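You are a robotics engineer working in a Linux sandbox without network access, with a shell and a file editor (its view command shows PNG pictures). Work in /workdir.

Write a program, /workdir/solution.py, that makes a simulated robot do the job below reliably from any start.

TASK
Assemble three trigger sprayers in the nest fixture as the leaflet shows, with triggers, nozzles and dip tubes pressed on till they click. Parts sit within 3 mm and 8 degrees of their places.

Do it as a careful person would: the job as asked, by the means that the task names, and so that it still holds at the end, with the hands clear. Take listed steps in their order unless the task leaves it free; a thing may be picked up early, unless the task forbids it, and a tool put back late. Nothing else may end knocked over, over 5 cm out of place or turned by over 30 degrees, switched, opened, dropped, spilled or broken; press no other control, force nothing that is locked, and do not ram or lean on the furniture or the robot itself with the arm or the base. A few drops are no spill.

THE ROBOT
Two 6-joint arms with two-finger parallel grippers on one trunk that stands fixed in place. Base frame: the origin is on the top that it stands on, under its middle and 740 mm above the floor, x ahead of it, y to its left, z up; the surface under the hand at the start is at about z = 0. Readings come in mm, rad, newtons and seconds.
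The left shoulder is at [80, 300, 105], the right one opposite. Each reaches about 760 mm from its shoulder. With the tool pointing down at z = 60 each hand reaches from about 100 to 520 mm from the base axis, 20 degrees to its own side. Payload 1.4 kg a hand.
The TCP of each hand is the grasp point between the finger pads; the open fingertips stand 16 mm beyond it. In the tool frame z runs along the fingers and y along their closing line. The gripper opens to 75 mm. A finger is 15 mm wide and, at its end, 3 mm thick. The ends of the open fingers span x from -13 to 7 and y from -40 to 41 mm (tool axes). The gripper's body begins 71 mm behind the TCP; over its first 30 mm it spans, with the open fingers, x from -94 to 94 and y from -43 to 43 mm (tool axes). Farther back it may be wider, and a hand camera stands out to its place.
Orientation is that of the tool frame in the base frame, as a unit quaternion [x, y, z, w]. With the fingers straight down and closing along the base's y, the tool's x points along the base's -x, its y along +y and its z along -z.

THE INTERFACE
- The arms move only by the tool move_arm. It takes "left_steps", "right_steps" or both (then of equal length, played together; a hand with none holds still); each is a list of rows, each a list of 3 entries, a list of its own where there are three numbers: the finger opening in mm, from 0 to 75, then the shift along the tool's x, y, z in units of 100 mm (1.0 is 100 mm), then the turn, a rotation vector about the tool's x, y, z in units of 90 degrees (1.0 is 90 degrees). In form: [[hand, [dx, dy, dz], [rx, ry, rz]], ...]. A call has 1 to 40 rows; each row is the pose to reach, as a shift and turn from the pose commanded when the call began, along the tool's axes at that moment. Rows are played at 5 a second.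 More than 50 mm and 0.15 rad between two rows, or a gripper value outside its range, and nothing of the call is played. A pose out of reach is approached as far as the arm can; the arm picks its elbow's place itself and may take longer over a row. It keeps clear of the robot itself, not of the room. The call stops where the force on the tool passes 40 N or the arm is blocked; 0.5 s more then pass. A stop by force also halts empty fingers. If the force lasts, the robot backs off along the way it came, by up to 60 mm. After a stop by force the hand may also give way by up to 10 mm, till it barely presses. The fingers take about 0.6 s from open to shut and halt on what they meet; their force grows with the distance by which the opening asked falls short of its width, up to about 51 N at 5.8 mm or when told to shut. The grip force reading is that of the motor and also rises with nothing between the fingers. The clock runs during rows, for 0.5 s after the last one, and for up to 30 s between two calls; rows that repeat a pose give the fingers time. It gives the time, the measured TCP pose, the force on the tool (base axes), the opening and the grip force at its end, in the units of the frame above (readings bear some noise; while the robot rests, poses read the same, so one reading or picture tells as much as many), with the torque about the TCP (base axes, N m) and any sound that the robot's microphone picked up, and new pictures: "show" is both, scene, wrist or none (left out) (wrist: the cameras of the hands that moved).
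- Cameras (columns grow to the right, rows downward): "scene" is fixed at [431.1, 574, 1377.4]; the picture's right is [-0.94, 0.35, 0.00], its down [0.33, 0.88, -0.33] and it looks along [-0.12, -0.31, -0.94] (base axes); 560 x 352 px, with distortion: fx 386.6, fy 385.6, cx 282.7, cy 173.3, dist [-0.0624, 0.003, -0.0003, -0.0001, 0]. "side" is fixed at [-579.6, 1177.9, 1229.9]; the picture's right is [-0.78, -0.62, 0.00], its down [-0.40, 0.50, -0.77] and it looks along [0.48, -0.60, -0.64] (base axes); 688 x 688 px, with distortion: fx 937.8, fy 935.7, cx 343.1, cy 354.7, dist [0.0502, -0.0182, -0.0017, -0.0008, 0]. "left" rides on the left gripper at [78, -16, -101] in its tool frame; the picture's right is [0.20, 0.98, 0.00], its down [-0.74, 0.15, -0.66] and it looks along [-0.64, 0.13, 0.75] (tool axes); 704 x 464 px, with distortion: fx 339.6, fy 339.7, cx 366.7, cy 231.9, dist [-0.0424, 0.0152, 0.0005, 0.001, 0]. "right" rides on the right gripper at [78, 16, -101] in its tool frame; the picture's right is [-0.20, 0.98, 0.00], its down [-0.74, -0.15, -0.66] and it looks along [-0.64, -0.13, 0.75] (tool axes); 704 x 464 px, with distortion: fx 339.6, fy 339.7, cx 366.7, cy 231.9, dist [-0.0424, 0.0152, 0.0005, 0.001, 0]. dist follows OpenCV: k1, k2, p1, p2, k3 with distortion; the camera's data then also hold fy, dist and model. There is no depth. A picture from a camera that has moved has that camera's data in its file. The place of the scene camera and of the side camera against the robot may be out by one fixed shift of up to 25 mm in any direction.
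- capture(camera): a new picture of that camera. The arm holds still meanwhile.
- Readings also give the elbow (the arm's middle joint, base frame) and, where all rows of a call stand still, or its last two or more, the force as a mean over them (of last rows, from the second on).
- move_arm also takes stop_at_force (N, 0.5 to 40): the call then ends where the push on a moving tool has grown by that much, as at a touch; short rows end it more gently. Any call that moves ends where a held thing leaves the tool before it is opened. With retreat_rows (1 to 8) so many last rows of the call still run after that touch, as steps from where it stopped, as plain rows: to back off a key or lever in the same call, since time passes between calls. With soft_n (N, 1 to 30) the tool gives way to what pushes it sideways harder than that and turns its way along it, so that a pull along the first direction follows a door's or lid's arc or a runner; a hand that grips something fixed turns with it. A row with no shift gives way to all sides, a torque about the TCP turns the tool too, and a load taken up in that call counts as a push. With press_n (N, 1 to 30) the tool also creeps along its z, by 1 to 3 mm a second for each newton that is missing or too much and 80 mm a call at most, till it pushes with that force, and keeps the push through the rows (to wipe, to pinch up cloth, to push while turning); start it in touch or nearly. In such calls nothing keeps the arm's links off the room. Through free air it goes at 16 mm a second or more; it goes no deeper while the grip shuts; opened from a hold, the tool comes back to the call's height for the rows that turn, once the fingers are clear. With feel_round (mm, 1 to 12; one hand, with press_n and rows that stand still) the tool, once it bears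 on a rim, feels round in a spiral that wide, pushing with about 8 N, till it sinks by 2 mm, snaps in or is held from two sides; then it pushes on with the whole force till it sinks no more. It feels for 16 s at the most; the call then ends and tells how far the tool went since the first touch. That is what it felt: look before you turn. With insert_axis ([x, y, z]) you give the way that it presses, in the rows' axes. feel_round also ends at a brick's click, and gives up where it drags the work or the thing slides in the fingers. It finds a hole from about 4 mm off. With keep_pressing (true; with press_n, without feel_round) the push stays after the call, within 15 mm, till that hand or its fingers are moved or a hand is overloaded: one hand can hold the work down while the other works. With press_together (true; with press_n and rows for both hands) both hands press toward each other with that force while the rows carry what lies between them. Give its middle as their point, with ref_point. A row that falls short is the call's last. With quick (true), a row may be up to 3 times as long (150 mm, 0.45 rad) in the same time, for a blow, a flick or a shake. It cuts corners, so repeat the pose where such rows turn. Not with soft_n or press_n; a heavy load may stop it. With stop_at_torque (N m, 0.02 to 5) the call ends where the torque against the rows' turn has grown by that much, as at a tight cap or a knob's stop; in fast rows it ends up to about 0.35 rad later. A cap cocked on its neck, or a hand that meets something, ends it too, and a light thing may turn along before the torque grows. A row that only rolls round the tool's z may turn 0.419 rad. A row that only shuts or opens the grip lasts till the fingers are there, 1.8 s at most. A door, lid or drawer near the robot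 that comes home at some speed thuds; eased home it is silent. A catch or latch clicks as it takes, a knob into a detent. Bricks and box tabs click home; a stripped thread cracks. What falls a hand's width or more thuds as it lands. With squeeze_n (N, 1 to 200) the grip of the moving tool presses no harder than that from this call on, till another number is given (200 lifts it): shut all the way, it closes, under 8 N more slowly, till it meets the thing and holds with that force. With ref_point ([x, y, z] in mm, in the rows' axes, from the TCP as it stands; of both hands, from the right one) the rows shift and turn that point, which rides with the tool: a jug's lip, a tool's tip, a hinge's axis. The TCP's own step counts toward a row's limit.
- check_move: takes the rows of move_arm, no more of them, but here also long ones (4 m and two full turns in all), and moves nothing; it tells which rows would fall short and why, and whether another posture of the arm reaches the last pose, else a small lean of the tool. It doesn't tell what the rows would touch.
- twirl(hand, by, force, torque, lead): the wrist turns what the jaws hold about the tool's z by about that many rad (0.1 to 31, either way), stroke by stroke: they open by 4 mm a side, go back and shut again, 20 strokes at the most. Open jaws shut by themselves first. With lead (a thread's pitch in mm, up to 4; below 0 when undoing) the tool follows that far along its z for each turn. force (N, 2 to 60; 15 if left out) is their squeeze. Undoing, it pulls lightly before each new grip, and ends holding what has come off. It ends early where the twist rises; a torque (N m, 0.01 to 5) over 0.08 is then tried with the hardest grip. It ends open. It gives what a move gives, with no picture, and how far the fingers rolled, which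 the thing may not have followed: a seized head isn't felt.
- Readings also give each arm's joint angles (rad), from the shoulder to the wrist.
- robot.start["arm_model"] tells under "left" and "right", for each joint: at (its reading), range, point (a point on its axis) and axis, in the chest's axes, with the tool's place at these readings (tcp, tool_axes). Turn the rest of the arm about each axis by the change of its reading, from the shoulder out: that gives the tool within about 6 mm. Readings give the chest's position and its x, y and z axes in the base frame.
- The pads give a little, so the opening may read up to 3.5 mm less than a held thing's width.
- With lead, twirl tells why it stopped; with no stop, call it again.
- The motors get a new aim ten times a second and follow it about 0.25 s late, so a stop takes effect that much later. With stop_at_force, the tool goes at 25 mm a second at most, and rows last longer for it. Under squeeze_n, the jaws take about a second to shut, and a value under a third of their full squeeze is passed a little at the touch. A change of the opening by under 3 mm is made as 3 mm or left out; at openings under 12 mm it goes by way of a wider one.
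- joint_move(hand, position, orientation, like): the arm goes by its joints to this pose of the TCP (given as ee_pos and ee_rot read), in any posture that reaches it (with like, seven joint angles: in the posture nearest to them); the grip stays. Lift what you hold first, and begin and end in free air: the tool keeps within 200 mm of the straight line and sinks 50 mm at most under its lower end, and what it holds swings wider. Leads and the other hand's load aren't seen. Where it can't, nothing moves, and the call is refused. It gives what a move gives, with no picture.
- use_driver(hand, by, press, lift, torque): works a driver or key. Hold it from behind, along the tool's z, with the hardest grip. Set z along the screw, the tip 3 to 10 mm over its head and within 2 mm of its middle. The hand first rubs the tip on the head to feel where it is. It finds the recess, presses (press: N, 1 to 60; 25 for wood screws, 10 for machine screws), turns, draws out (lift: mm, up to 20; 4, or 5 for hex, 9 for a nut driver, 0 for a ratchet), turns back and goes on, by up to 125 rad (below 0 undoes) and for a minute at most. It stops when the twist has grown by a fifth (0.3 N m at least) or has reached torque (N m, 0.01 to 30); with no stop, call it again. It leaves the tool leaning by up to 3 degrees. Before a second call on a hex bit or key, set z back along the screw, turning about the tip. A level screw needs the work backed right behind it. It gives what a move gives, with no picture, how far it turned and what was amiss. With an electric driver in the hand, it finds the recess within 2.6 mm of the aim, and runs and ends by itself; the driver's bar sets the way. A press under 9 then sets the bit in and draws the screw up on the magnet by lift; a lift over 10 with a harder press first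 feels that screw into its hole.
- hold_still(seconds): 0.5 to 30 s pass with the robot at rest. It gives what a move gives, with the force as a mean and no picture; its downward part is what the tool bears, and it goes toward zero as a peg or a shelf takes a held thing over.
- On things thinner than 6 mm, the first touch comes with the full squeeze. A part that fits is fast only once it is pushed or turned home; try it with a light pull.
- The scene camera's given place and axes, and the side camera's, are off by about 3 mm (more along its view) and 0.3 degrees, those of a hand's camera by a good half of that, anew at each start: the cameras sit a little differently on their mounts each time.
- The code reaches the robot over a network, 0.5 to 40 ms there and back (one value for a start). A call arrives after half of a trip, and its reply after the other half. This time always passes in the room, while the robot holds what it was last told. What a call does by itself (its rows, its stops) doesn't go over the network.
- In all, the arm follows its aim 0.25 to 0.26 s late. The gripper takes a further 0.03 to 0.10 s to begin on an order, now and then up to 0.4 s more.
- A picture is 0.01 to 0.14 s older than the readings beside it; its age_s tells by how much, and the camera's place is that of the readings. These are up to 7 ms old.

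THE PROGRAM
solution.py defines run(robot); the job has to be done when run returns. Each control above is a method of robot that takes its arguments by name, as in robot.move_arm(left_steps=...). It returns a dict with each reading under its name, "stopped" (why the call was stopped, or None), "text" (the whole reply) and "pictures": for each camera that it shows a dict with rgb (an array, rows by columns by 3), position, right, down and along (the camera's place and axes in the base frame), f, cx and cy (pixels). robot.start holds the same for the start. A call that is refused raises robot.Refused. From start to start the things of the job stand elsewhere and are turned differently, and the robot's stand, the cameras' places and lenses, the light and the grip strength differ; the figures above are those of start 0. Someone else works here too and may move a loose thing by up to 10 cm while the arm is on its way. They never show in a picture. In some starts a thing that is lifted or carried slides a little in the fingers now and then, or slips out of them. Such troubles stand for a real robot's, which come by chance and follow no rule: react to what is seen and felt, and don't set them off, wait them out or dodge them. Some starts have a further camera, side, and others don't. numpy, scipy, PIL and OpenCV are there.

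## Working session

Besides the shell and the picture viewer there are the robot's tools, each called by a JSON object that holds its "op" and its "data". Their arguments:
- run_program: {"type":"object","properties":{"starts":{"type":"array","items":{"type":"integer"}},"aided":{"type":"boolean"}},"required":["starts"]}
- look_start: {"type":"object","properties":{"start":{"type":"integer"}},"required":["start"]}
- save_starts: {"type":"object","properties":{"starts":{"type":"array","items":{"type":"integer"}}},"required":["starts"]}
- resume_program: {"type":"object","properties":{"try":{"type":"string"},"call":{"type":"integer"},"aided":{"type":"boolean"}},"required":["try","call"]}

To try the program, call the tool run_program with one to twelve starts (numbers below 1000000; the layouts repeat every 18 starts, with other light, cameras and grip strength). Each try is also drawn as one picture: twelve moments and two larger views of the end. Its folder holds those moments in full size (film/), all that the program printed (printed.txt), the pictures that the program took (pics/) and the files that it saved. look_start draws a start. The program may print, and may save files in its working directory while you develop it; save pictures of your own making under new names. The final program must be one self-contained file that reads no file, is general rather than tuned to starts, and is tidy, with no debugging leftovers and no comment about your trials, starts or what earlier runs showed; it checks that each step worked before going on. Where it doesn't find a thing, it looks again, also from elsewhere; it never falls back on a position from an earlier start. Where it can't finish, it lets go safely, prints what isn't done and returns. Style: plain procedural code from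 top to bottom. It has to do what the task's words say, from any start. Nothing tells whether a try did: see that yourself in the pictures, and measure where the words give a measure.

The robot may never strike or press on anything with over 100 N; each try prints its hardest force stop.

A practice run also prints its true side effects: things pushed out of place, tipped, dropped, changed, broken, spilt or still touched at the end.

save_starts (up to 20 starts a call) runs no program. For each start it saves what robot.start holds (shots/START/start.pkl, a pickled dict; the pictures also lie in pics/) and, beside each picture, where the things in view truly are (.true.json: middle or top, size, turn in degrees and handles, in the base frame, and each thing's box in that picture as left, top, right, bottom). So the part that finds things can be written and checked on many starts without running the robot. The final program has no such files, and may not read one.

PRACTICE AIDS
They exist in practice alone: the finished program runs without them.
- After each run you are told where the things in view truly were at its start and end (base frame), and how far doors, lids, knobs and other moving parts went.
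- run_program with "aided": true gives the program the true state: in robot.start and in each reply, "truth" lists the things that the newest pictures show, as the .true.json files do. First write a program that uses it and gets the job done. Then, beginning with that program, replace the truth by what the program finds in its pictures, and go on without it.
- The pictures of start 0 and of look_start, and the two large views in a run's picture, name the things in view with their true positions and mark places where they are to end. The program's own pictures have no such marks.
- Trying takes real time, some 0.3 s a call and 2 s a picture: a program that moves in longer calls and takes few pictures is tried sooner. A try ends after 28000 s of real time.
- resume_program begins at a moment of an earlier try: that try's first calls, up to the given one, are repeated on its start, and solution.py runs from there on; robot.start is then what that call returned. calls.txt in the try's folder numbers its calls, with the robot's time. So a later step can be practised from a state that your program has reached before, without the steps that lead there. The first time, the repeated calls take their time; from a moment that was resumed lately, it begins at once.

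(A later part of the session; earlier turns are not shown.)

```bash
cd /workdir && cat src/f_find.py src/g_parts.py src/h_survey.py
```

```text
# ---------------------------------------------------------------- finding the furniture

def table_grid(step, z=0.0):
    x, y = np.mgrid[-90:700:step, -520:820:step]
    return np.stack([x, y, np.full(x.shape, z)], -1).astype(float)


def view_weight(view, points):
    """How well a view shows points: 1 from near and above, 0 out of sight."""
    toward = view.pose[:3, 3] - points
    far = length(toward)
    return (value_at(view.clear, pixels(view, points)) * toward[..., Z] / far
            * 200 / np.maximum(far, 130))


def best_views(views, points, count):
    weights = np.array([view_weight(view, points).mean() for view in views])
    return [views[k] for k in np.argsort(-weights)[:count] if weights[k] > 0.05]


def table_top(views):
    """A map of the table's extent: the hull of the places where its blue shows."""
    grid = table_grid(5)
    bare = np.any([value_at(view.clear & (view.colours["solid"] < 40), pixels(view, grid))
                   & (view_weight(view, grid) > 0.1) for view in views], 0).astype(np.uint8)
    bare = cv2.morphologyEx(bare, cv2.MORPH_OPEN, np.ones((5, 5), np.uint8))
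    rows, columns = cells_of(grid[bare > 0])
    outline = cv2.convexHull(np.column_stack([columns, rows]).astype(np.int32))
    return cv2.erode(cv2.fillConvexPoly(np.zeros(MAP_SIZE, np.uint8), outline, 1), None,
                     iterations=8) > 0


def footprint_scores(ground, kind, yaw, step):
    """How well the thing's footprint, with bare table round it, matches the map at each place."""
    low, high = SHAPES[kind].corners.min(0), SHAPES[kind].corners.max(0)
    grid = np.mgrid[-240:241:step, -240:241:step, 0:1].T[0].swapaxes(0, 1)
    x, y, _ = np.moveaxis(apply(turn(Z, -yaw), grid), 2, 0)
    back = 30 if kind == "leaflet" else high[X]
    along, across = (x > low[X]) & (x < back), np.abs(y) < high[Y]
    zones = [(along & across, 1), (across & (np.abs(x - low[X] + 7) < 7), -0.4),
             (along & (np.abs(np.abs(y) - high[Y] - 7) < 7), -0.5),
             (along & across & ((x < low[X] + 14) | (np.abs(y) > high[Y] - 14)), 1)]
    return cv2.filter2D(ground, -1, sum(zone * share / zone.sum() for zone, share in zones),
                        borderType=cv2.BORDER_CONSTANT)


def find_furniture(views, known, kind):
    """Look for a tray, the fixture or the leaflet; None if the pictures don't show it."""
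    grid = table_grid(4, 3.0)
    bare, filled = np.zeros((2, *grid.shape[:2]))
    for view in views:
        spots = pixels(view, grid)
        weight = view_weight(view, grid) ** 3 * ~value_at(silhouette(view, known, 3), spots)
        solid = value_at(view.colours["light" if kind == "leaflet" else "solid"], spots) / 255
        bare, filled = bare + 2 * weight * (1 - solid), filled + weight * solid
    ground = (filled - bare) / (filled + bare + 1e-3)
    yaws = np.arange(-39, 40, 3) * DEG
    scores = np.array([footprint_scores(ground, kind, yaw, 4) for yaw in yaws])
    for _ in range(3):
        k, i, j = np.unravel_index(scores.argmax(), scores.shape)
        scores[:, length(grid - grid[i, j]) < 30] = -9
        thing = new_thing(kind, shift(*grid[i, j, :2]) @ turn(Z, yaws[k]))
        thing.firm = np.diag(np.array([20, 20, 0.02, 1e-4, 1e-4, 0.1]) ** -2.0)
        near = best_views(views, apply(thing.pose, thing.shape.points[::9]), 4)
        shares = []
        for view in near:
            loose = new_thing(kind, thing.pose, 5, 0.02)
            adjust([view], [loose], (16, 9, 5, 3, 2), known, steady=True)
            shares.append(edge_share([view], loose, known)[0])
        if near and max(shares) > 0.5:
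            return thing
    return None


# ---------------------------------------------------------------- finding the parts

def resting(kind, *turns):
    """Poses of a part on the floor with its middle over the origin, from (pitch, roll) pairs."""
    form = SHAPES[kind]
    poses = np.array([turn(Y, pitch * DEG) @ turn(X, roll * DEG) for pitch, roll in turns])
    poses = poses @ shift(*-form.middle)
    return shift(z=-apply(poses, form.corners)[..., Z].min(1)) @ poses


RESTS = {"body": resting("body", (0, 0), (-27.3, 0), (2.2, 90), (2.2, -90), (90, 0), (-90, 0)),
         "tube": resting("tube", (-2.6, 0), (0, 0)),
         "trigger": resting("trigger", (-33.5, 0), (0, 90), (0, -90), (15.5, 180), (0, 0), (90, 0)),
         "nozzle": resting("nozzle", (0, 0), (90, 0), (0, 180)),
         "piston": resting("piston", (0, 0), (90, 0), (0, 180))}
LEANS = {kind: resting(kind, *[(pitch, roll) for pitch in range(-75, 76, 15) for roll in rolls])
         for kind, rolls in (("body", range(0, 360, 45)), ("trigger", range(0, 360, 30)),
                             ("nozzle", (0, 45, 135, 180)), ("piston", (0, 180)), ("tube", (0,)))}


def own_colour(kind):
    return "violet" if kind in VIOLET else "light"


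def evidence(view, kind, known):
    """For each pixel: above 0 where it speaks for a new part of this kind, below where against."""
    known = [thing for thing in known if in_sight(view, thing)]
    colour = view.colours[own_colour(kind)] / np.float32(255)
    if kind in VIOLET:
        alike = [thing for thing in known if thing.kind in (*VIOLET, "leaflet")]
    else:
        alike = [thing for thing in known if thing.kind not in (*VIOLET, *TRAYS)]
        plain = np.maximum(view.colours["solid"] / np.float32(255) - view.colours["violet"] / 128, 0)
        colour = np.maximum(colour, 0.8 * plain * ~silhouette(view, known, 2))
    signs = 2 * colour - 1
    return np.where(silhouette(view, alike, 2), np.minimum(signs, 0.1), signs).astype(np.float32)


def unhidden(view, points, known):
    shown = np.ones(len(points), bool)
    for thing in known:
        if in_sight(view, thing):
            shown &= ~hidden(thing, view.pose[:3, 3], points, 0)
    return shown


def clearest_views(views, place, known, count):
    """The views that show a place best, and from different sides."""
    points = place + 10 * BALL * [1, 1, 0.4]
    weights = np.array([view_weight(view, points).mean() for view in views])
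    for k in np.flatnonzero(weights):
        weights[k] = (view_weight(views[k], points) * unhidden(views[k], points, known)).mean()
    sides = unit(np.array([view.pose[:3, 3] for view in views]) - place)
    chosen = []
    while len(chosen) < count and weights.max() > 0.08:
        k = weights.argmax()
        chosen.append(views[k])
        weights = weights * np.minimum(1, 0.6 + length(sides - sides[k])) * (np.arange(len(views)) != k)
    return chosen


def likely_places(job, views, signs, kind, fresh):
    """Places where the pictures agree on something of the part's colour, best first."""
    points = table_grid(3)
    height, size = {"body": (22, 7), "tube": (13, 2), "piston": (9, 1)}.get(kind, (8, 2))
    points[..., Z] = job.floor[cells_of(points)]
    possible = (job.table[cells_of(points)] & (points[..., Z] < 56)).ravel()
    points[..., Z] += np.where((points[..., Z] < 2) & (kind == "tube"), 5, height)
    flat = points.reshape(-1, 3)
    marks = [value_at(signs[id(view.rgb)] * view.clear, pixels(view, flat)) for view in views]
    some = np.flatnonzero((np.max(marks[-fresh:], 0) > 0.3) & possible)
    total, weight = np.zeros((2, len(flat)))
    for view, mark in zip(views, marks):
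        share = view_weight(view, flat[some]) ** 2
        share[share > 0] *= unhidden(view, flat[some][share > 0], job.furniture + job.parts)
        total[some] += share * (mark[some] + 0.3)
        weight[some] += share
    votes = cv2.GaussianBlur((total / (weight + 0.08)).clip(0).reshape(points.shape[:2]), (0, 0),
                             size / 2)
    places = []
    while votes.max() > 0.3 and len(places) < 12:
        places.append(flat[votes.argmax()])
        votes[length((points - places[-1])[..., :2]) < 12 + 3 * size] = 0
    return places


def edge_layers(view, signs, low, high):
    """Part of a picture as edge strengths in eight directions, and its colour's evidence."""
    size = tuple((high - low).tolist())

    def cut(image):
        return cv2.warpAffine(image, np.array([[1.0, 0, -low[0]], [0, 1, -low[1]]]), size)

    gx, gy = cut(view.gx).astype(np.float32), cut(view.gy).astype(np.float32)
    rises = [length(gx * np.cos(a) + gy * np.sin(a)) for a in np.arange(8) * np.pi / 8]
    layers = []
    for k in range(8):
        power = np.maximum(rises[k] - 1.5 * rises[k - 4] - view.grain, 0)
        layers.append(power / (power + 8 * view.grain))
    return np.array([cv2.GaussianBlur(cv2.dilate(layer, None), (0, 0), 1)
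                     for layer in [*layers, cut(signs)]]), cut


def guesses(job, views, signs, kind, place, rests):
    """For each turn and rest, the pose near a place that best matches the pictures; best first."""
    form = SHAPES[kind]
    yaws = turn(Z, np.arange(0, 360, 4 if kind == "tube" else 10) * DEG)
    poses = (yaws[:, None] @ rests).reshape(-1, 4, 4)
    poses = shift(*place[:2], job.floor[cells_of(place)]) @ poses
    x, y, step = {"body": (22, 22, 2.2), "tube": (54, 3.6, 1.8),
                  "trigger": (18, 18, 1.8)}.get(kind, (9.6, 9.6, 1.2))
    moves = apply(yaws.repeat(len(rests), 0),
                  np.mgrid[-x:x + 1:step, -y:y + 1:step, 0:1].reshape(3, -1).T)
    lower = cv2.erode(job.floor, None, iterations=5)
    level, upper = (heights[cells_of(place + moves)].astype(float)
                    for heights in (lower, cv2.dilate(lower, None, iterations=7)))
    if np.any(upper > level + 1):
        moves, level = np.hstack([moves, moves]), np.hstack([level, upper])
    moves[..., Z] = level - job.floor[cells_of(place)] + 8 * (level == 6) * (kind == "tube")
    order = np.random.default_rng(0).permutation(len(form.points))
    scores = np.zeros(moves.shape[:2])
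    for view in views:
        toward = unit((inv(poses) @ view.pose)[:, :3, 3] - form.middle)
        a, b = toward @ form.n1[order].T, toward @ form.n2[order].T
        shows = (a * b < 0) | (form.sharp[order] & (np.minimum(a, b) > 0.12))
        index = order[np.argsort(~shows, 1, kind="stable")[:, :70]]
        spots = pixels(view, apply(poses, form.points[index]))
        ahead = pixels(view, apply(poses, (form.points + form.along)[index])) - spots
        layer = np.rint(np.arctan2(ahead[..., 0], -ahead[..., 1]) * 8 / np.pi).astype(int) % 8
        middles = apply(poses, [form.middle])
        slides = np.rint(pixels(view, middles + moves) - pixels(view, middles)).astype(int)
        spots = np.rint(spots).astype(int)
        low = spots.min((0, 1)) + slides.min((0, 1))
        high = spots.max((0, 1)) + slides.max((0, 1)) + 1
        layers, cut = edge_layers(view, signs[id(view.rgb)], low, high)
        around = place + 0.5 * form.radius * BALL * [1, 1, 0]
        front = [t for t in job.furniture + job.parts if t.kind in (*RESTS, "body tray", "fixture")
                 and hidden(t, view.pose[:3, 3], around, 0).any()]
        clear = cut((view.clear & ~silhouette(view, front)).astype(np.uint8))
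        layers = np.where(clear, layers[:8] + 0.25 * layers[8], 0.25).astype(np.float32)
        stride = [1, high[0] - low[0]]
        cells = (layer * clear.size + (spots - low) @ stride).astype(np.int32)
        weight = 0.2 + view_weight(view, place + 10 * BALL).mean()
        for k in range(len(poses)):
            scores[k] += weight * layers.take(cells[k, :, None] + slides[k] @ stride).mean(0)
    best = moves[np.arange(len(poses)), scores.argmax(1)]
    return (shift(*best.T) @ poses)[np.argsort(-scores.max(1))]


def difference(kind, A, B):
    """The angle between two poses of a part, as far as its symmetry lets it show."""
    if kind == "nozzle":
        return np.min([angle_between(A, B @ turn(Z, k * np.pi / 2)) for k in range(4)], 0)
    if kind in ("piston", "tube"):
        axis = Z if kind == "piston" else X
        return np.arccos(np.clip((A[..., :3, axis] * B[..., :3, axis]).sum(-1), -1, 1))
    return angle_between(A, B)


def belief(views, part, known, signs=None):
    """How well the pictures bear a part out.

    That is the share of its edges that show, less the shares of wrong colour within it,
    of its own colour round it, and of edges within it that it doesn't have.
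    """
    others = [thing for thing in known if thing is not part]
    tally, whole, seen = np.zeros(4), np.full(4, 1e-6), False
    for found in all_edges(views, [part], others, 1.5):
        view, nearest = found.view, np.abs(found.offsets).min(1)
        seen |= value_at(view.clear, pixels(view, apply(part.pose, part.shape.points)))
        inside = silhouette(view, [part]).astype(np.uint8)
        wider = cv2.dilate(inside, None, iterations=2)
        rim = (cv2.dilate(inside, None, iterations=5) > wider) & view.clear
        rows, columns = np.nonzero(wider)
        far = length((inv(view.pose) @ part.pose @ shift(*part.shape.middle))[:3, 3])
        points = apply(view.pose, rays(view, np.column_stack([columns, rows])) * far)
        shown = unhidden(view, points, others) & view.clear[rows, columns]
        spots = rows[shown], columns[shown]
        core = cv2.erode(inside, None)[spots] > 0
        lacking = view.colours["violet" if part.kind in VIOLET else "solid"][spots] < 100
        lacking |= (view.colours["violet"][spots] > 128) & (part.kind not in VIOLET)
        lacking &= (view.colours["light"][spots] < 128) | (part.kind != "nozzle")
        drawn = np.zeros_like(inside)
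        drawn[tuple(np.rint(found.spots[nearest < 2]).astype(int).T[::-1])] = 1
        stray = core & (cv2.dilate(drawn, None, iterations=2)[spots] == 0) & (part.kind != "tube")
        energy = length(view.gx[spots]) ** 2 + length(view.gy[spots]) ** 2
        own = signs[id(view.rgb)] if signs else evidence(view, part.kind, others)
        tally += (found.span @ (nearest < 0.9), lacking[core].sum(), (own[rim] > 0.3).sum(),
                  energy[stray].sum())
        whole += found.span.sum(), core.sum(), rim.sum(), energy.sum()
    return tally / (whole + [4, 0, 0, 0]) @ [min(1, np.mean(seen) / 0.6), -1, -1, -1]


def fit_part(views, kind, pose, known, level, signs=None):
    """Refine a guess, either freely or keeping its height and tilt, and judge the result."""
    part = new_thing(kind, pose, 4, 0.15)
    if level:
        part.firm = np.diag(np.array([6, 6, 0.3, 0.003, 0.003, 0.2]) ** -2.0)
    loose = [Record(**{**vars(view), "home": view.pose, "firm": view.firm / 6}) for view in views]
    adjust(loose, [part], (6 if kind in VIOLET else 3.5, 3.5, 2.5, 2), known)
    part.level, part.belief = level, belief(loose, part, known, signs) + 0.05 * level
    return part


def possible(job, part):
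    """Whether the part lies on something, and not in it."""
    points = apply(part.pose, part.shape.points)
    above = points[:, Z] - job.floor[cells_of(points)]
    depths = np.max([np.full(len(points), -9.0)] + [
        depth_in(planes, apply(inv(other.pose), points)) for other in job.parts if other is not part
        for planes in other.shape.planes], 0)
    return (min(above.min(), -depths.max()) < 2.5 and np.percentile(above, 6) > -2.5
            and np.mean(depths > -0.5) < 0.2)


def identify(job, views, signs, kind, place):
    """The part of this kind that best explains the pictures at a place, with its belief."""
    known = job.furniture + job.parts
    best = Record(belief=0.0)
    for rests in (RESTS[kind], LEANS[kind]):
        poses = guesses(job, views, signs, kind, place, rests)
        for _ in range(4):
            for level in (True, False) if rests is RESTS[kind] and kind != "tube" else (False,):
                part = fit_part(views, kind, poses[0], known, level, signs)
                if part.belief > best.belief and possible(job, part):
                    best = part
            if best.belief > 0.75 and best.pose[Z, Z] > 0.8:
                return best
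            alike = length(poses[:, Z, :3] - poses[0, Z, :3]) < 0.1
            poses = poses[(difference(kind, poses, poses[0]) > 25 * DEG)
                          & ~(alike & (kind == "nozzle") & (abs(poses[0, Z, Z]) > 0.9))]
        if not 0.12 < best.belief < 0.6:
            break
    return best


def missing(job, kind):
    return 3 - sum(part.kind == kind for part in job.parts)


def find_racked_tubes(job, views):
    for rack in [thing for thing in job.furniture if thing.kind == "rack"]:
        for y in (-48, 0, 48):
            known, hub = job.furniture + job.parts, apply(rack.pose, [(50, y, 20)])[0]
            near = clearest_views(views, hub, known, 3)
            tube = fit_part(near, "tube", rack.pose @ shift(63.3, y, 20), known, True)
            note("racked", 0, 0, (inv(rack.pose) @ tube.pose)[X, 3], tube.belief)
            if tube.belief > 0.4 and missing(job, "tube") and possible(job, tube):
                job.parts.append(tube)


def find_parts(job, views, kind, fresh=0):
    """Add the unknown parts of a kind that show in the views, or in the last fresh ones."""
    tried, doubtful = [], []
    if kind == "tube" and missing(job, kind):
        find_racked_tubes(job, views)
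    while missing(job, kind):
        known = job.furniture + job.parts
        signs = {id(view.rgb): evidence(view, kind, known) for view in views}
        for place in likely_places(job, views, signs, kind, fresh):
            near = clearest_views(views, place, known, 3)
            if near and all(length(place - other) > 8 for other in tried):
                tried.append(place)
                doubtful.append(identify(job, near, signs, kind, place))
                doubtful[-1].belief -= 0.08 * (len(near) == 1)
                note("candidate", kind, place, len(near), doubtful[-1].belief)
                if doubtful[-1].belief > 0.55:
                    break
        doubtful = sorted((part for part in doubtful if part.belief > 0.36 and possible(job, part)),
                          key=lambda part: part.belief)
        if not doubtful:
            return
        job.parts.append(doubtful.pop())


# ---------------------------------------------------------------- looking round

SWEEP = ([(swing, 260, 135, 0, 0, 75) for swing in (50, 20, -10, -35, -60)]
         + [(swing, 270, 150, 8, roll, opening) for swing, roll, opening in
            ((-55, -50, 45), (-30, 50, 45), (-15, -70, 15), (10, 70, 15), (35, -50, 30))])
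OUTLOOKS = [(swing, out, up, lean, roll) for swing in range(-90, 131, 20)
            for out, up, lean in ((150, 130, -20), (190, 135, -25), (200, 160, 0), (280, 110, -12),
                                  (330, 135, 3), (400, 115, 5), (470, 125, 18), (520, 120, 28))
            for roll in (-100, -50, 0, 50, 100)]
FURNITURE = ("leaflet", "parts tray", "fixture", "rack", "body tray")


def look(job, arm):
    set_fingers(job, arm, arm.opening, 1, show="wrist")
    return new_view(arm, job.reply["pictures"][arm.name])


def search_area(job, place, size):
    """Points over the table, each with a wish to see it that fades with its distance from place."""
    points = table_grid(20).reshape(-1, 3)
    points[:, Z] = job.floor[cells_of(points)] + 8.0
    shoulder = np.hypot(points[:, X] - 60, np.abs(points[:, Y]) - 300)
    points = points[(points[:, Z] < 64) & (shoulder < 680) & (shoulder > 70)]
    return Record(points=points, wish=1 / (1 + (length(points - place) / size) ** 4))


def mark_seen(job, area, view):
    weight = view_weight(view, area.points) * unhidden(view, area.points, job.furniture + job.parts)
    area.wish *= 1 - np.clip(1.6 * weight, 0, 0.85)


def look_further(job, area):
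    """Take the picture that shows most of what is still to be seen."""
    maps = np.maximum(obstacles(job), 80)
    options = []
    for arm in job.arms:
        q = np.array([posture(arm, *outlook) for outlook in OUTLOOKS])
        q = q[leeway(q - arm.error[:6]) > 0.08]
        for goal in q[headroom(maps, arm, q, 75)[:, -1] > 5]:
            view = Record(**{**vars(arm.sample), "pose": hand_at(arm, goal) @ arm.mount})
            shown = np.clip(1.6 * view_weight(view, area.points), 0, 0.85)
            way = np.abs(goal - arm.q) @ LEVERS + 600 * arm.parked
            options.append((shown @ area.wish / (3000 + way), arm, goal, shown))
    _, arm, goal, shown = max(options, key=lambda option: option[0])
    area.wish *= 1 - 0.4 * shown
    travel(job, arm, goal, 75)
    view = look(job, arm)
    mark_seen(job, area, view)
    return view


def take_stock(job, views, fresh):
    """Find what isn't known yet, and calibrate the arms on all that is."""
    count = len(job.furniture)
    for kind in FURNITURE:
        if all(thing.kind != kind for thing in job.furniture):
            job.furniture += filter(None, [find_furniture(views, job.furniture, kind)])
    fixed = [thing for thing in job.furniture if thing.kind in FURNITURE[1:]]
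    scopes = (14, 9, 6, 3.5, 2.5, 2) if len(job.furniture) > count else (6, 3.5, 2)
    adjust(views, fixed + job.parts, scopes, job.furniture, job.arms)
    if len(job.furniture) > count:
        leaflet = [thing for thing in job.furniture if thing.kind == "leaflet"]
        adjust(views, leaflet, (14, 8, 5), job.furniture, steady=True)
    job.floor, job.table = height_map(job.furniture), table_top(views)
    for kind in RESTS:
        find_parts(job, views, kind, fresh)
    adjust(views, fixed + job.parts, (3.5, 2.5, 2), job.furniture, job.arms)
    job.floor = height_map(job.furniture)


def survey(job):
    """Sweep both cameras over the table, then look further until everything is found."""
    for arm in job.arms:
        follow(job, arm, [posture(arm, 0, 260, 150, 5), posture(arm, *PARKED)], rest=0)
        arm.parked = True
    views = []
    for arm in job.arms:
        own = []
        for *outlook, opening in SWEEP:
            travel(job, arm, posture(arm, *outlook), opening)
            own.append(look(job, arm))
        fit_mount(arm, own[::2])
        rough_calibration(arm, own)
        arm.sample = own[0]
        views += own
    take_stock(job, views, len(views))
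    area = search_area(job, (250, 150, 0), 520)
    for view in views:
        mark_seen(job, area, view)
    for _ in range(6):
        note("stock", [t.kind for t in job.furniture], [missing(job, kind) for kind in RESTS])
        if len(job.furniture) > len(FURNITURE) and not any(missing(job, kind) for kind in RESTS):
            break
        views += [look_further(job, area) for _ in range(4)]
        take_stock(job, views, 4)


def search(job, kind, place, views=()):
    """Look for the missing parts of a kind, near the given place first."""
    views, area = list(views), search_area(job, place, 130)
    for view in views:
        mark_seen(job, area, view)
    for _ in range(20):
        if views:
            find_parts(job, views, kind, 1)
        if not missing(job, kind):
            return
        views.append(look_further(job, area))
```

```bash
cd /workdir && cat src/c_arm.py src/e_space.py; cat dev/wrap.py; cat dev/build.sh dev/n.sh
```

```text
# ---------------------------------------------------------------- the arms

UPPER_ARM, FOREARM, WRIST, ELBOW_BEND = 264.0, 252.24, 73.9, 0.24017
JOINT_MIN = np.array([-2.583, -1.536, 0.035, -1.536, 0.035, -2.059])
JOINT_MAX = np.array([2.583, 2.059, 3.054, 1.536, 3.107, 2.059])
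FRICTION = np.array([0.7, 3.0, 3.2, 8.5, 8.5, 10.0]) * 1e-3     # rad by which a joint trails
STIFFNESS = np.array([250, 300, 350, 17, 15, 10]) * 1e3         # N mm per rad


def links(arm, q):
    """Frames of the six joints and of the tool."""
    q = np.moveaxis(np.asarray(q, float), -1, 0)
    s = arm.side
    steps = (shift(60, 300 * s, 104.9) @ turn(Z, -s * q[0]),
             shift(20) @ turn(Y, q[1]),
             shift(z=UPPER_ARM) @ turn(Y, q[2] - ELBOW_BEND),
             shift(z=FOREARM) @ turn(Y, q[3] + ELBOW_BEND),
             shift(z=WRIST) @ turn(X, -s * (q[4] - np.pi / 2)),
             turn(Z, -s * q[5]),
             shift(44, 0, 166.4))
    frames = [steps[0]]
    for step in steps[1:]:
        frames.append(frames[-1] @ step)
    return frames


def tool_at(arm, q):
    return links(arm, q)[-1]


def joints_for(arm, T):
    """Joint angles for tool poses; nan where the arm is too short."""
    s = arm.side
    wrist = (shift(-60, -300 * s, -104.9) @ T @ shift(-44, 0, -166.4))[..., :3, 3]
    swing = np.arctan2(wrist[..., Y], wrist[..., X])
    M = turn(Z, -swing) @ T
    dip = np.arctan2(M[..., X, Z], M[..., Z, Z]) % (2 * np.pi)
    out = np.hypot(wrist[..., X], wrist[..., Y]) - 20 - WRIST * np.sin(dip)
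    up = wrist[..., Z] - WRIST * np.cos(dip)
    fold = (out ** 2 + up ** 2 - UPPER_ARM ** 2 - FOREARM ** 2) / (2 * UPPER_ARM * FOREARM)
    elbow = np.arccos(np.where(np.abs(fold) < 0.97, fold, np.nan))
    lean = np.arctan2(out, up) - np.arctan2(FOREARM * np.sin(elbow),
                                            UPPER_ARM + FOREARM * np.cos(elbow))
    return np.stack([-s * swing, lean, elbow + ELBOW_BEND, dip - lean - elbow - ELBOW_BEND,
                     np.pi / 2 + s * np.arcsin(np.clip(M[..., Y, Z], -1, 1)),
                     -s * np.arctan2(M[..., Y, X], M[..., Y, Y])], -1)


def leeway(q):
    """How far the joints stay from their limits."""
    return np.nan_to_num(np.minimum(q - JOINT_MIN, JOINT_MAX - q).min(-1), nan=-1.0)


def jacobian(arm, q, point=None):
    frames = links(arm, q)
    point = frames[-1][:3, 3] if point is None else point
    s = arm.side
    axes = np.array([sign * F[:3, k] for F, k, sign
                     in zip(frames, (Z, Y, Y, Y, X, Z), (-s, 1, 1, 1, -s, -s))])
    return np.vstack([np.cross(axes, point - np.array(frames[:6])[:, :3, 3]).T, axes.T])


def error_terms(arm, q, way):
    """How the true joint angles depart from those read: offsets, sag, gain and backlash."""
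    frames = links(arm, q)
    weight = -0.013 * jacobian(arm, q, (frames[5] @ shift(z=15))[:3, 3])[Z]
    weight[:3] -= 0.010 * jacobian(arm, q, (frames[2] + frames[3])[:3, 3] / 2)[Z, :3]
    weight[:2] -= 0.006 * jacobian(arm, q, frames[2][:3, 3])[Z, :2]
    weight[3:] = -0.007 * jacobian(arm, q, (frames[5] @ shift(z=60))[:3, 3])[Z, 3:]
    return np.hstack([np.eye(6), np.diag(weight - [0, 8, 5, 0, 0, 0]),
                      np.diag(q - [0, 0.3, 1.6, 1.0, 1.57, 0]), np.diag(way), np.zeros((6, 6))])


ERROR_UNITS = np.concatenate([np.full(24, DEG), spread(1, DEG)])
ERROR_MEAN = ERROR_UNITS * np.ravel([       # offset, sag, gain, backlash; the pose of the base
    [0, 0.75, -0.2, 0, 0, 0], [0, 0.04, 0.13, 0.85, 0.55, 0], [0, -0.05, -0.07, -0.06, -0.45, 0],
    [-0.11, -0.03, -0.01, -0.04, -0.06, -0.04], [-0.2, 0, 0.9, 0, -0.95, 0]])
ERROR_SPREAD = ERROR_UNITS * np.ravel([
    [0.5, 0.4, 0.5, 2.5, 2.5, 3.5], [0.01, 0.03, 0.04, 0.2, 0.15, 0.01], [0.1] * 6,
    [0.02] * 6, [1.0, 1.0, 0.7, 0.3, 0.4, 0.01]])


def base_pose(arm, error):
    """Where the arm truly stands, given that its readings are zeroed on the first pose."""
    tip = tool_at(arm, arm.first + error @ arm.first_terms.T)[..., :3, 3]
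    return (nudge(shift(*tool_at(arm, arm.first)[:3, 3]), error[..., -6:])
            @ shift(*np.moveaxis(-tip, -1, 0)))


def set_error(arm, error):
    arm.error, arm.base = error, base_pose(arm, error)


def true_joints(arm):
    return arm.q + error_terms(arm, arm.q, arm.way) @ arm.error


def read_joints(arm, true, way):
    """The readings at which the joints truly stand at the given angles."""
    return true - error_terms(arm, true - arm.error[:6], way) @ arm.error


def hand_at(arm, true):
    return arm.base @ tool_at(arm, true)


def reach(arm, T):
    """True joint angles for true tool poses."""
    return joints_for(arm, inv(arm.base) @ T)


def stretch(arm, T):
    """True joint angles for a pose, leaning it outward about the fingertips if the arm is short."""
    tips = T @ shift(z=TIP)
    axis = unit(np.cross(tips[:3, 3] - [60, 300 * arm.side, 0], [0, 0, 1]))
    leans = np.outer(np.arange(0, 10, 0.25) * DEG, [0, 0, 0, *axis])
    q = reach(arm, nudge(tips, leans) @ shift(z=-TIP))
    return q[np.minimum(leeway(q - arm.error[:6]), 0.03).argmax()]


def hand_now(arm):
    return hand_at(arm, true_joints(arm))


def reported_pose(reply, name):
    T = shift(*reply[name + "_ee_pos"])
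    T[:3, :3] = Rotation.from_quat(reply[name + "_ee_rot"]).as_matrix()
    return T


def take_readings(arm, reply):
    """Merge the joint and pose readings, which are each a little noisy."""
    q = np.delete(np.array(reply[arm.name + "_joint angles"], float), 2)
    noise = spread(0.15, 0.0008)
    J = jacobian(arm, q) / noise[:, None]
    miss = gap(reported_pose(reply, arm.name), tool_at(arm, q)) / noise
    arm.q = q + np.linalg.solve(J.T @ J + np.eye(6) / 0.0007 ** 2, J.T @ miss)
    arm.width = float(reply[arm.name + "_width"])
    arm.force = np.array(reply.get(arm.name + "_mean force", reply[arm.name + "_wrist_force"]))


def new_arm(name, side, start):
    arm = Record(name=name, side=side, way=np.zeros(6), doubt=0.1, opening=75.0, parked=False,
                 load=None, failures=[])
    take_readings(arm, start)
    arm.aim = tool_at(arm, arm.q)
    arm.mount = inv(arm.aim) @ camera_pose(start["pictures"][name])
    arm.first, arm.first_terms = arm.q, error_terms(arm, arm.q, arm.way)
    set_error(arm, ERROR_MEAN)
    return arm


def posture(arm, swing, out, up, lean, roll=0):
    """Joint angles for a hand swung outward, leaning away and rolled by so many degrees."""
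    q = joints_for(arm, shift(60 + out, 300 * arm.side, up) @ turn(Y, np.pi - lean * DEG))
    return q + np.array([-swing, 0, 0, 0, 0, roll]) * DEG


def play(job, arm, aims, **options):
    """Command a run of joint angles, one a row. False if the robot cut it short."""
    poses = tool_at(arm, np.clip(aims, JOINT_MIN + 0.004, JOINT_MAX - 0.004))
    rows = []
    for before, after in zip([arm.aim, *poses], poses):
        step = gap(after, before)
        parts = int(max(length(step[:3]) / 49, length(step[3:]) / 0.147)) + 1
        rows += [nudge(before, step * (k + 1) / parts) for k in range(parts)]
    for first in range(0, len(rows), 40):
        chunk = rows[first:first + 40]
        steps = [gap(inv(arm.aim) @ T, np.eye(4)) for T in chunk]
        job.reply = job.robot.move_arm(**options, **{arm.name + "_steps": [
            [float(arm.opening), (s[:3] / 100).tolist(), (s[3:] / (90 * DEG)).tolist()]
            for s in steps]})
        before = arm.q
        take_readings(arm, job.reply)
        arm.way = np.clip(arm.way + (arm.q - before) / 0.002, -1, 1)
        heard = job.reply["text"].partition("heard:")[2]
        job.clicks += heard.count("snap") + heard.count("click") - heard.count("pop")
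        if job.reply["stopped"] or "out of reach" in job.reply["text"]:
            line = np.array([nudge(A, gap(B, A) * u) for A, B in zip([arm.aim, *chunk], chunk)
                             for u in np.linspace(0, 1, 25)])
            misses = length(gap(line, tool_at(arm, arm.q)) / spread(6, 0.04))
            arm.aim = line[misses.argmin()] if misses.min() < 1 else tool_at(arm, arm.q)
            arm.doubt = 1.0
            return False
        arm.aim = chunk[-1]
    return True


def follow(job, arm, route, pace=40.0, rest=1):
    """Move through true joint angles at up to pace mm a row, leading each joint by its friction.

    A stop leaves the commanded pose in doubt, so long moves also serve to find it again.
    """
    aims, at, way = [joints_for(arm, arm.aim)], arm.q, arm.way
    for before, after in zip([true_joints(arm), *route], route):
        way = np.where(np.abs(after - before) > 0.0015, np.sign(after - before), way)
        goal = read_joints(arm, after, way)
        aims += list(np.linspace(at, goal, 9) + np.clip(1.5 * (goal - at), -FRICTION, FRICTION))
        at = goal
    poses = tool_at(arm, aims)
    steps = gap(poses[1:], poses[:-1])
    run = np.cumsum([0, *np.maximum(length(steps[:, :3]), 320 * length(steps[:, 3:])) + 1e-6])
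    count = int(run[-1] / pace) + 2
    speed = np.minimum(1, np.minimum(np.arange(count), np.arange(count)[::-1]) * 0.5 + 0.5)
    marks = np.concatenate([np.cumsum(speed) / speed.sum(), np.ones(rest)]) * run[-1]
    if not play(job, arm, np.transpose([np.interp(marks, run, a) for a in np.transpose(aims)])):
        miss = gap(tool_at(arm, arm.q), tool_at(arm, at)) / spread(5, 0.04)
        return not job.reply["stopped"] and length(miss) < 1
    note("miss", round(run[-1]), gap(tool_at(arm, arm.q), tool_at(arm, at))[:3], (arm.q - at) * 1e3, arm.force)
    if run[-1] > 60 and rest and leeway(aims[-1]) > 0:
        arm.aim = tool_at(arm, aims[-1] + arm.doubt * np.clip(arm.q - at, -0.03, 0.03))
        arm.doubt /= 1 + arm.doubt
    return True


def set_fingers(job, arm, opening, rows=2, **options):
    arm.opening = float(np.clip(opening, 0, 75))
    return play(job, arm, [joints_for(arm, arm.aim)] * rows, **options)


def glide(job, arm, T, pace=15.0, rest=1):
    """Move the hand to a pose in a straight line."""
    now = hand_now(arm)
    step = gap(T, now)
    shares = np.linspace(0, 1, int(length(step[:3]) / 12) + 2)[1:]
    route = np.array([stretch(arm, nudge(now, share * step)) for share in shares])
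    return leeway(route - arm.error[:6]).min() > -0.05 and follow(job, arm, route, pace, rest)



# ---------------------------------------------------------------- keeping clear

MAP_CORNER, MAP_SIZE = np.array([-300, -800]), np.array([1200, 1800])
MARGINS = (1.5, 3, 6, 13)       # sideways room that the height maps allow for
LEVERS = np.array([300, 300, 300, 150, 120, 60])    # about how far each joint moves the hand
PARKED = (65, 230, 165, 10)


def skin(solid, spacing):
    """Points spread over the faces and edges of a convex solid."""
    hull = ConvexHull(np.array(solid, float))
    mix = np.array([(a, b, 24 - a - b) for a in range(25) for b in range(25 - a)]) / 24
    points = (mix @ hull.points[hull.simplices]).reshape(-1, 3)
    planes = np.unique(hull.equations.round(2) + 0.0, axis=0, return_index=True)[1]
    faces = np.abs(points @ hull.equations[planes, :3].T + hull.equations[planes, 3]) < 0.01
    points, kept = points[np.argsort(-faces.sum(1), kind="stable")], []
    while len(points):
        kept.append(points[0])
        points = points[length(points - points[0]) > spacing]
    return np.array(kept)


def finger_skin():
    levels = [rect(back, front, inner, outer, z) for z, back, front, inner, outer in FINGER]
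    return np.vstack([levels[0], skin(levels[0] + levels[1], 5), skin(levels[1] + levels[4], 10)])


FINGER_SKIN = finger_skin()
PALM_SKIN = np.vstack([skin(box(-96, 12, -47, 47, -100, -60), 14),
                       skin(box(-80, -8, -36, 36, -200, -100), 20),
                       skin(box(10, 72, -28, 28, -128, -108), 16),
                       skin(box(70, 102, -32, 32, -126, -93), 12)])
BALL = unit(np.array(box(-1, 1, -1, 1, -1, 1) + ring(0, 0, 0, 1, count=4) + [(0, 0, -1)]))
HAND_BALLS = np.array([         # x, y, z and radius, for the left hand
    (95, -23, -111, 13), (-69, 36, -67, 33), (-78, -47, -62, 24), (-14, 31, -45, 31),
    (-13, -31, -36, 38), (3, 16, -114, 52)])


def height_map(things):
    """The height of the tallest thing over each square mm of the table."""
    heights = np.zeros(MAP_SIZE, np.uint8)
    for thing in things:
        for solid, planes in zip(thing.shape.solids, thing.shape.planes):
            cells = apply(thing.pose, solid)[:, :2] - MAP_CORNER
            low, high = np.clip([cells.min(0), cells.max(0) + 2], 0, MAP_SIZE).astype(int)
            x, y = np.ogrid[low[X]:high[X], low[Y]:high[Y]]
            top, bottom = 255.0, -1.0
            for a, b, c, d in planes @ inv(thing.pose):
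                z = (0.3 - d - a * (x + MAP_CORNER[X]) - b * (y + MAP_CORNER[Y]))
                if c > -1e-3:
                    top = np.minimum(top, z / max(c, 1e-3))
                else:
                    bottom = np.maximum(bottom, z / c)
            patch = heights[low[X]:high[X], low[Y]:high[Y]]
            patch[:] = np.maximum(patch, np.where(top >= np.minimum(bottom, 255), top, 0))
    return heights


def obstacles(job, without=None):
    """Height maps of all that is known, widened by each of the margins."""
    heights = np.maximum(job.floor, height_map([p for p in job.parts if p is not without]))
    return np.array([cv2.dilate(heights, (np.hypot(*np.ogrid[-13:14, -13:14]) <= margin)
                                .astype(np.uint8)) for margin in MARGINS])


def cells_of(points):
    cells = np.clip((points[..., :2] - MAP_CORNER + 0.5).astype(int), 0, MAP_SIZE - 1)
    return cells[..., X], cells[..., Y]


def elbow_room(arm, frames):
    """How far the hand and wrist stay from the robot's mast, its feet and both upper arms."""
    y = 300 * arm.side
    joints = [frame[:, None, :3, 3] for frame in frames]
    centres = np.hstack([apply(frames[6], HAND_BALLS[:, :3] * [1, arm.side, 1]), *joints[3:5]])
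    rooms = []
    for start, end, radius in (((13, 0, 0), (-14, 0, 77), 41), ((-14, 0, 77), (-116, 0, 400), 27),
                               ((60, y, 0), (60, y, 59), 88), ((60, -y, 0), (60, -y, 370), 88),
                               (joints[1], joints[2], 45)):
        rod, out = np.subtract(end, start), centres - start
        share = np.clip((out * rod).sum(-1) / length(rod) ** 2, 0, 1)
        rooms.append(length(out - share[..., None] * rod) - radius - [*HAND_BALLS[:, 3], 42, 42])
    return np.min(rooms, (0, 2))


def headroom(maps, arm, q, opening, load=None):
    """How far the hand stays above things, for each row of joint angles and each margin."""
    frames = [arm.base @ frame for frame in links(arm, q)]
    fingers = FINGER_SKIN + np.reshape(opening, (-1, 1, 1)) * [0, 0.5, 0]
    fine = apply(frames[6], np.hstack([fingers, fingers * [1, -1, 1]]))
    fine[..., Z] -= np.tile(np.interp(FINGER_SKIN[:, Z], (-60, TIP), (3, 0)), 2)
    if load is not None:
        fine = np.hstack([fine, apply(frames[6], load)])
    coarse = np.hstack([apply(frames[6], PALM_SKIN)]
                       + [frames[k][:, None, :3, 3] + 42 * BALL for k in (3, 4)])
    here, there = cells_of(fine), cells_of(coarse)
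    rooms = np.minimum([(fine[..., Z] - heights[here]).min(1) for heights in maps], np.repeat(
        [(coarse[..., Z] - heights[there]).min(1) - 2 for heights in maps[2:]], 2, 0))
    return np.minimum(rooms, elbow_room(arm, frames) + 3).T


def way_cost(maps, arm, stops, opening, load, ends):
    """The length of a way through joint angles, plus a toll where it comes close to things."""
    size = np.abs(np.diff(stops, axis=0)) @ LEVERS
    q = np.vstack([np.linspace(a, b, int(s / 16) + 2) for a, b, s in zip(stops, stops[1:], size)])
    tools = hand_at(arm, q)
    apart = np.min([length(gap(tools, end) * spread(1, 100)) for end in ends], 0)
    room = headroom(maps, arm, q, opening, load)[np.arange(len(q)), np.digitize(apart, (8, 20, 45))]
    return size.sum() + 1000 * max(0, (np.minimum(0.25 * apart, 14) - room).max())


def raised(arm, q):
    """Postures above the given one and nearer to the shoulder."""
    T = hand_at(arm, q)
    foot = shift(60, 300 * arm.side) @ turn(Z, -arm.side * q[0])
    out, _, z = (inv(foot) @ T)[:3, 3]
    level = foot @ turn(Y, np.pi - np.array([20, 45]) * DEG) @ turn(Z, -arm.side * q[5])
    options = []
    for pull, height in ((0, z + 35), (0, 115), (40, 125), (0, 150), (100, 150), (out - 260, 165)):
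        poses = np.array([T, *level])
        poses[:, :3, 3] = T[:3, 3] - pull * foot[:3, X] + [0, 0, max(0, height - z)]
        options += [option for option in reach(arm, poses) if leeway(option) > 0.08][:2]
    return options


def travel(job, arm, goal, opening=None):
    """Go to the given joint angles round whatever stands in the way, with the other arm parked."""
    if leeway(goal - arm.error[:6]) < -0.15:
        return False
    for other in job.arms:
        if other is not arm:
            park(job, other)
    maps = obstacles(job)
    start = true_joints(arm)
    arm.opening = arm.opening if opening is None else opening
    load = arm.load and apply(arm.load.held, arm.load.shape.points[::8])
    common = max(arm.opening, arm.width), load, hand_at(arm, [start, goal])
    best = way_cost(maps, arm, [start, goal], *common), [goal]
    if best[0] > np.abs(goal - start) @ LEVERS + 1:
        ups, downs = ([(0, end)] + [(way_cost(maps, arm, [end, q], *common), q)
                                    for q in raised(arm, end)] for end in (start, goal))
        ways = [(a + b, np.abs(up - down) @ LEVERS, up, down) for a, up in ups for b, down in downs]
        for cost, size, up, down in sorted(ways, key=lambda way: way[0] + way[1]):
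            if cost + size < best[0]:
                cost += way_cost(maps, arm, [up, down], *common)
                best = min(best, (cost, [up, down, goal]), key=lambda way: way[0])
    note("travel", arm.name, round(best[0]), len(best[1]))
    arm.parked = False
    return follow(job, arm, best[1])


def park(job, arm):
    if not arm.parked:
        arm.parked = True
        travel(job, arm, posture(arm, *PARKED))
        arm.parked = True


# ---- development wrapper
import pickle as _pickle, time as _time, traceback as _tb, zlib as _zlib, base64 as _b64
_LOG=[]; _NOTES=[]; _CK={}; _N0=[0]; _IMS=[]; _RESUME=None
def _plain(r,drop=()): return {k:v for k,v in vars(r).items() if k not in drop}
def note(*a):
    if a[0]=='checkpoint':
        j=a[1]; _CK[len(_LOG)+_N0[0]]=_zlib.compress(_pickle.dumps(dict(arms=[{**_plain(x,('sample',)),'sample':_plain(x.sample,('arm','rgb','gx','gy','colours'))} for x in j.arms],
            furniture=[_plain(t,('shape',)) for t in j.furniture],parts=[_plain(t,('shape',)) for t in j.parts],table=j.table))); a=a[:1]
    _NOTES.append('%d %s'%(len(_LOG)+_N0[0],' '.join(np.array2string(x,precision=1,suppress_small=True,max_line_width=300) if isinstance(x,np.ndarray) else '%.2f'%x if isinstance(x,float) else str(x) for x in a)))
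class _Debug:
    def append(s,a):
        v,t,o=a; u=pixels(v,apply(t.pose,t.shape.points[visible_edges(v,t,o+own_fingers(v))])); _IMS.append((len(_LOG)+_N0[0],t.kind,u.astype(np.float32),v.pose,t.pose))
class _Proxy:
    def __init__(s,r): s._r=r; s.start=r.start; s.Refused=r.Refused
    def __getattr__(s,n):
        def f(**k):
            r=getattr(s._r,n)(**k); _LOG.append((n,k,{**r,'pictures':{c:{x:y for x,y in p.items() if x!='rgb'} for c,p in (r.get('pictures') or {}).items()}}))
            odd=[l for l in r['text'].split('\n') if not l.startswith(('left_','right_','chest','t:','taken','left joints','right joints','stops so far'))]
            if r.get('stopped') or odd: note('STOP' if r.get('stopped') else 'REPLY',r.get('stopped'),odd)
            return r
        return f
_run=run; _survey=survey
def survey(job):
    job.debug=_Debug()
    if not _RESUME: return _survey(job)
    c=_pickle.loads(_zlib.decompress(_b64.b64decode(_RESUME[1]))); _N0[0]=_RESUME[0]
    job.arms=[Record(**{**a,'sample':Record(**a['sample'])}) for a in c['arms']]; job.table=c['table']
    job.furniture,job.parts=([Record(**{**vars(new_thing(t['kind'],t['pose'])),**t}) for t in c[k]] for k in('furniture','parts')); job.floor=height_map(job.furniture)
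def run(robot):
    t=_time.process_time()
    if _RESUME: globals()['new_arm']=lambda *a:None
    try: _run(_Proxy(robot))
    except Exception: _NOTES.append(_tb.format_exc()); print(_tb.format_exc()[-600:])
    _pickle.dump((_N0[0],_LOG,_CK,_IMS),open('log.pkl','wb')); open('notes.txt','w').write('\n'.join(_NOTES)+'\n')
    print('calls',len(_LOG),'pics',sum(bool(r.get('pictures')) for n,k,r in _LOG),'cpu',round(_time.process_time()-t),*['%s:%s'%(k,','.join(n.split()[0] for n in _NOTES if k in n)) for k in ('FORGET','FAILED','RETRY','SLID','PUT ASIDE','MAKE ROOM','BODY OFF','out of reach','STOP') if any(k in n for n in _NOTES)])
#!/bin/sh
cd /workdir; cat src/*.py "$@" dev/wrap.py > solution.py
#!/bin/sh
# n.sh RUNGLOB lo hi [exclude-regex]
awk -v a=$2 -v b=$3 '$1>=a && $1<=b' /workdir/runs/$1/notes.txt | grep -vE "${4:- miss | refine fixture|checkpoint| travel }" | sed 's/  */ /g; s/\[ /[/g; s/ \]/]/g' | cut -c1-170
```

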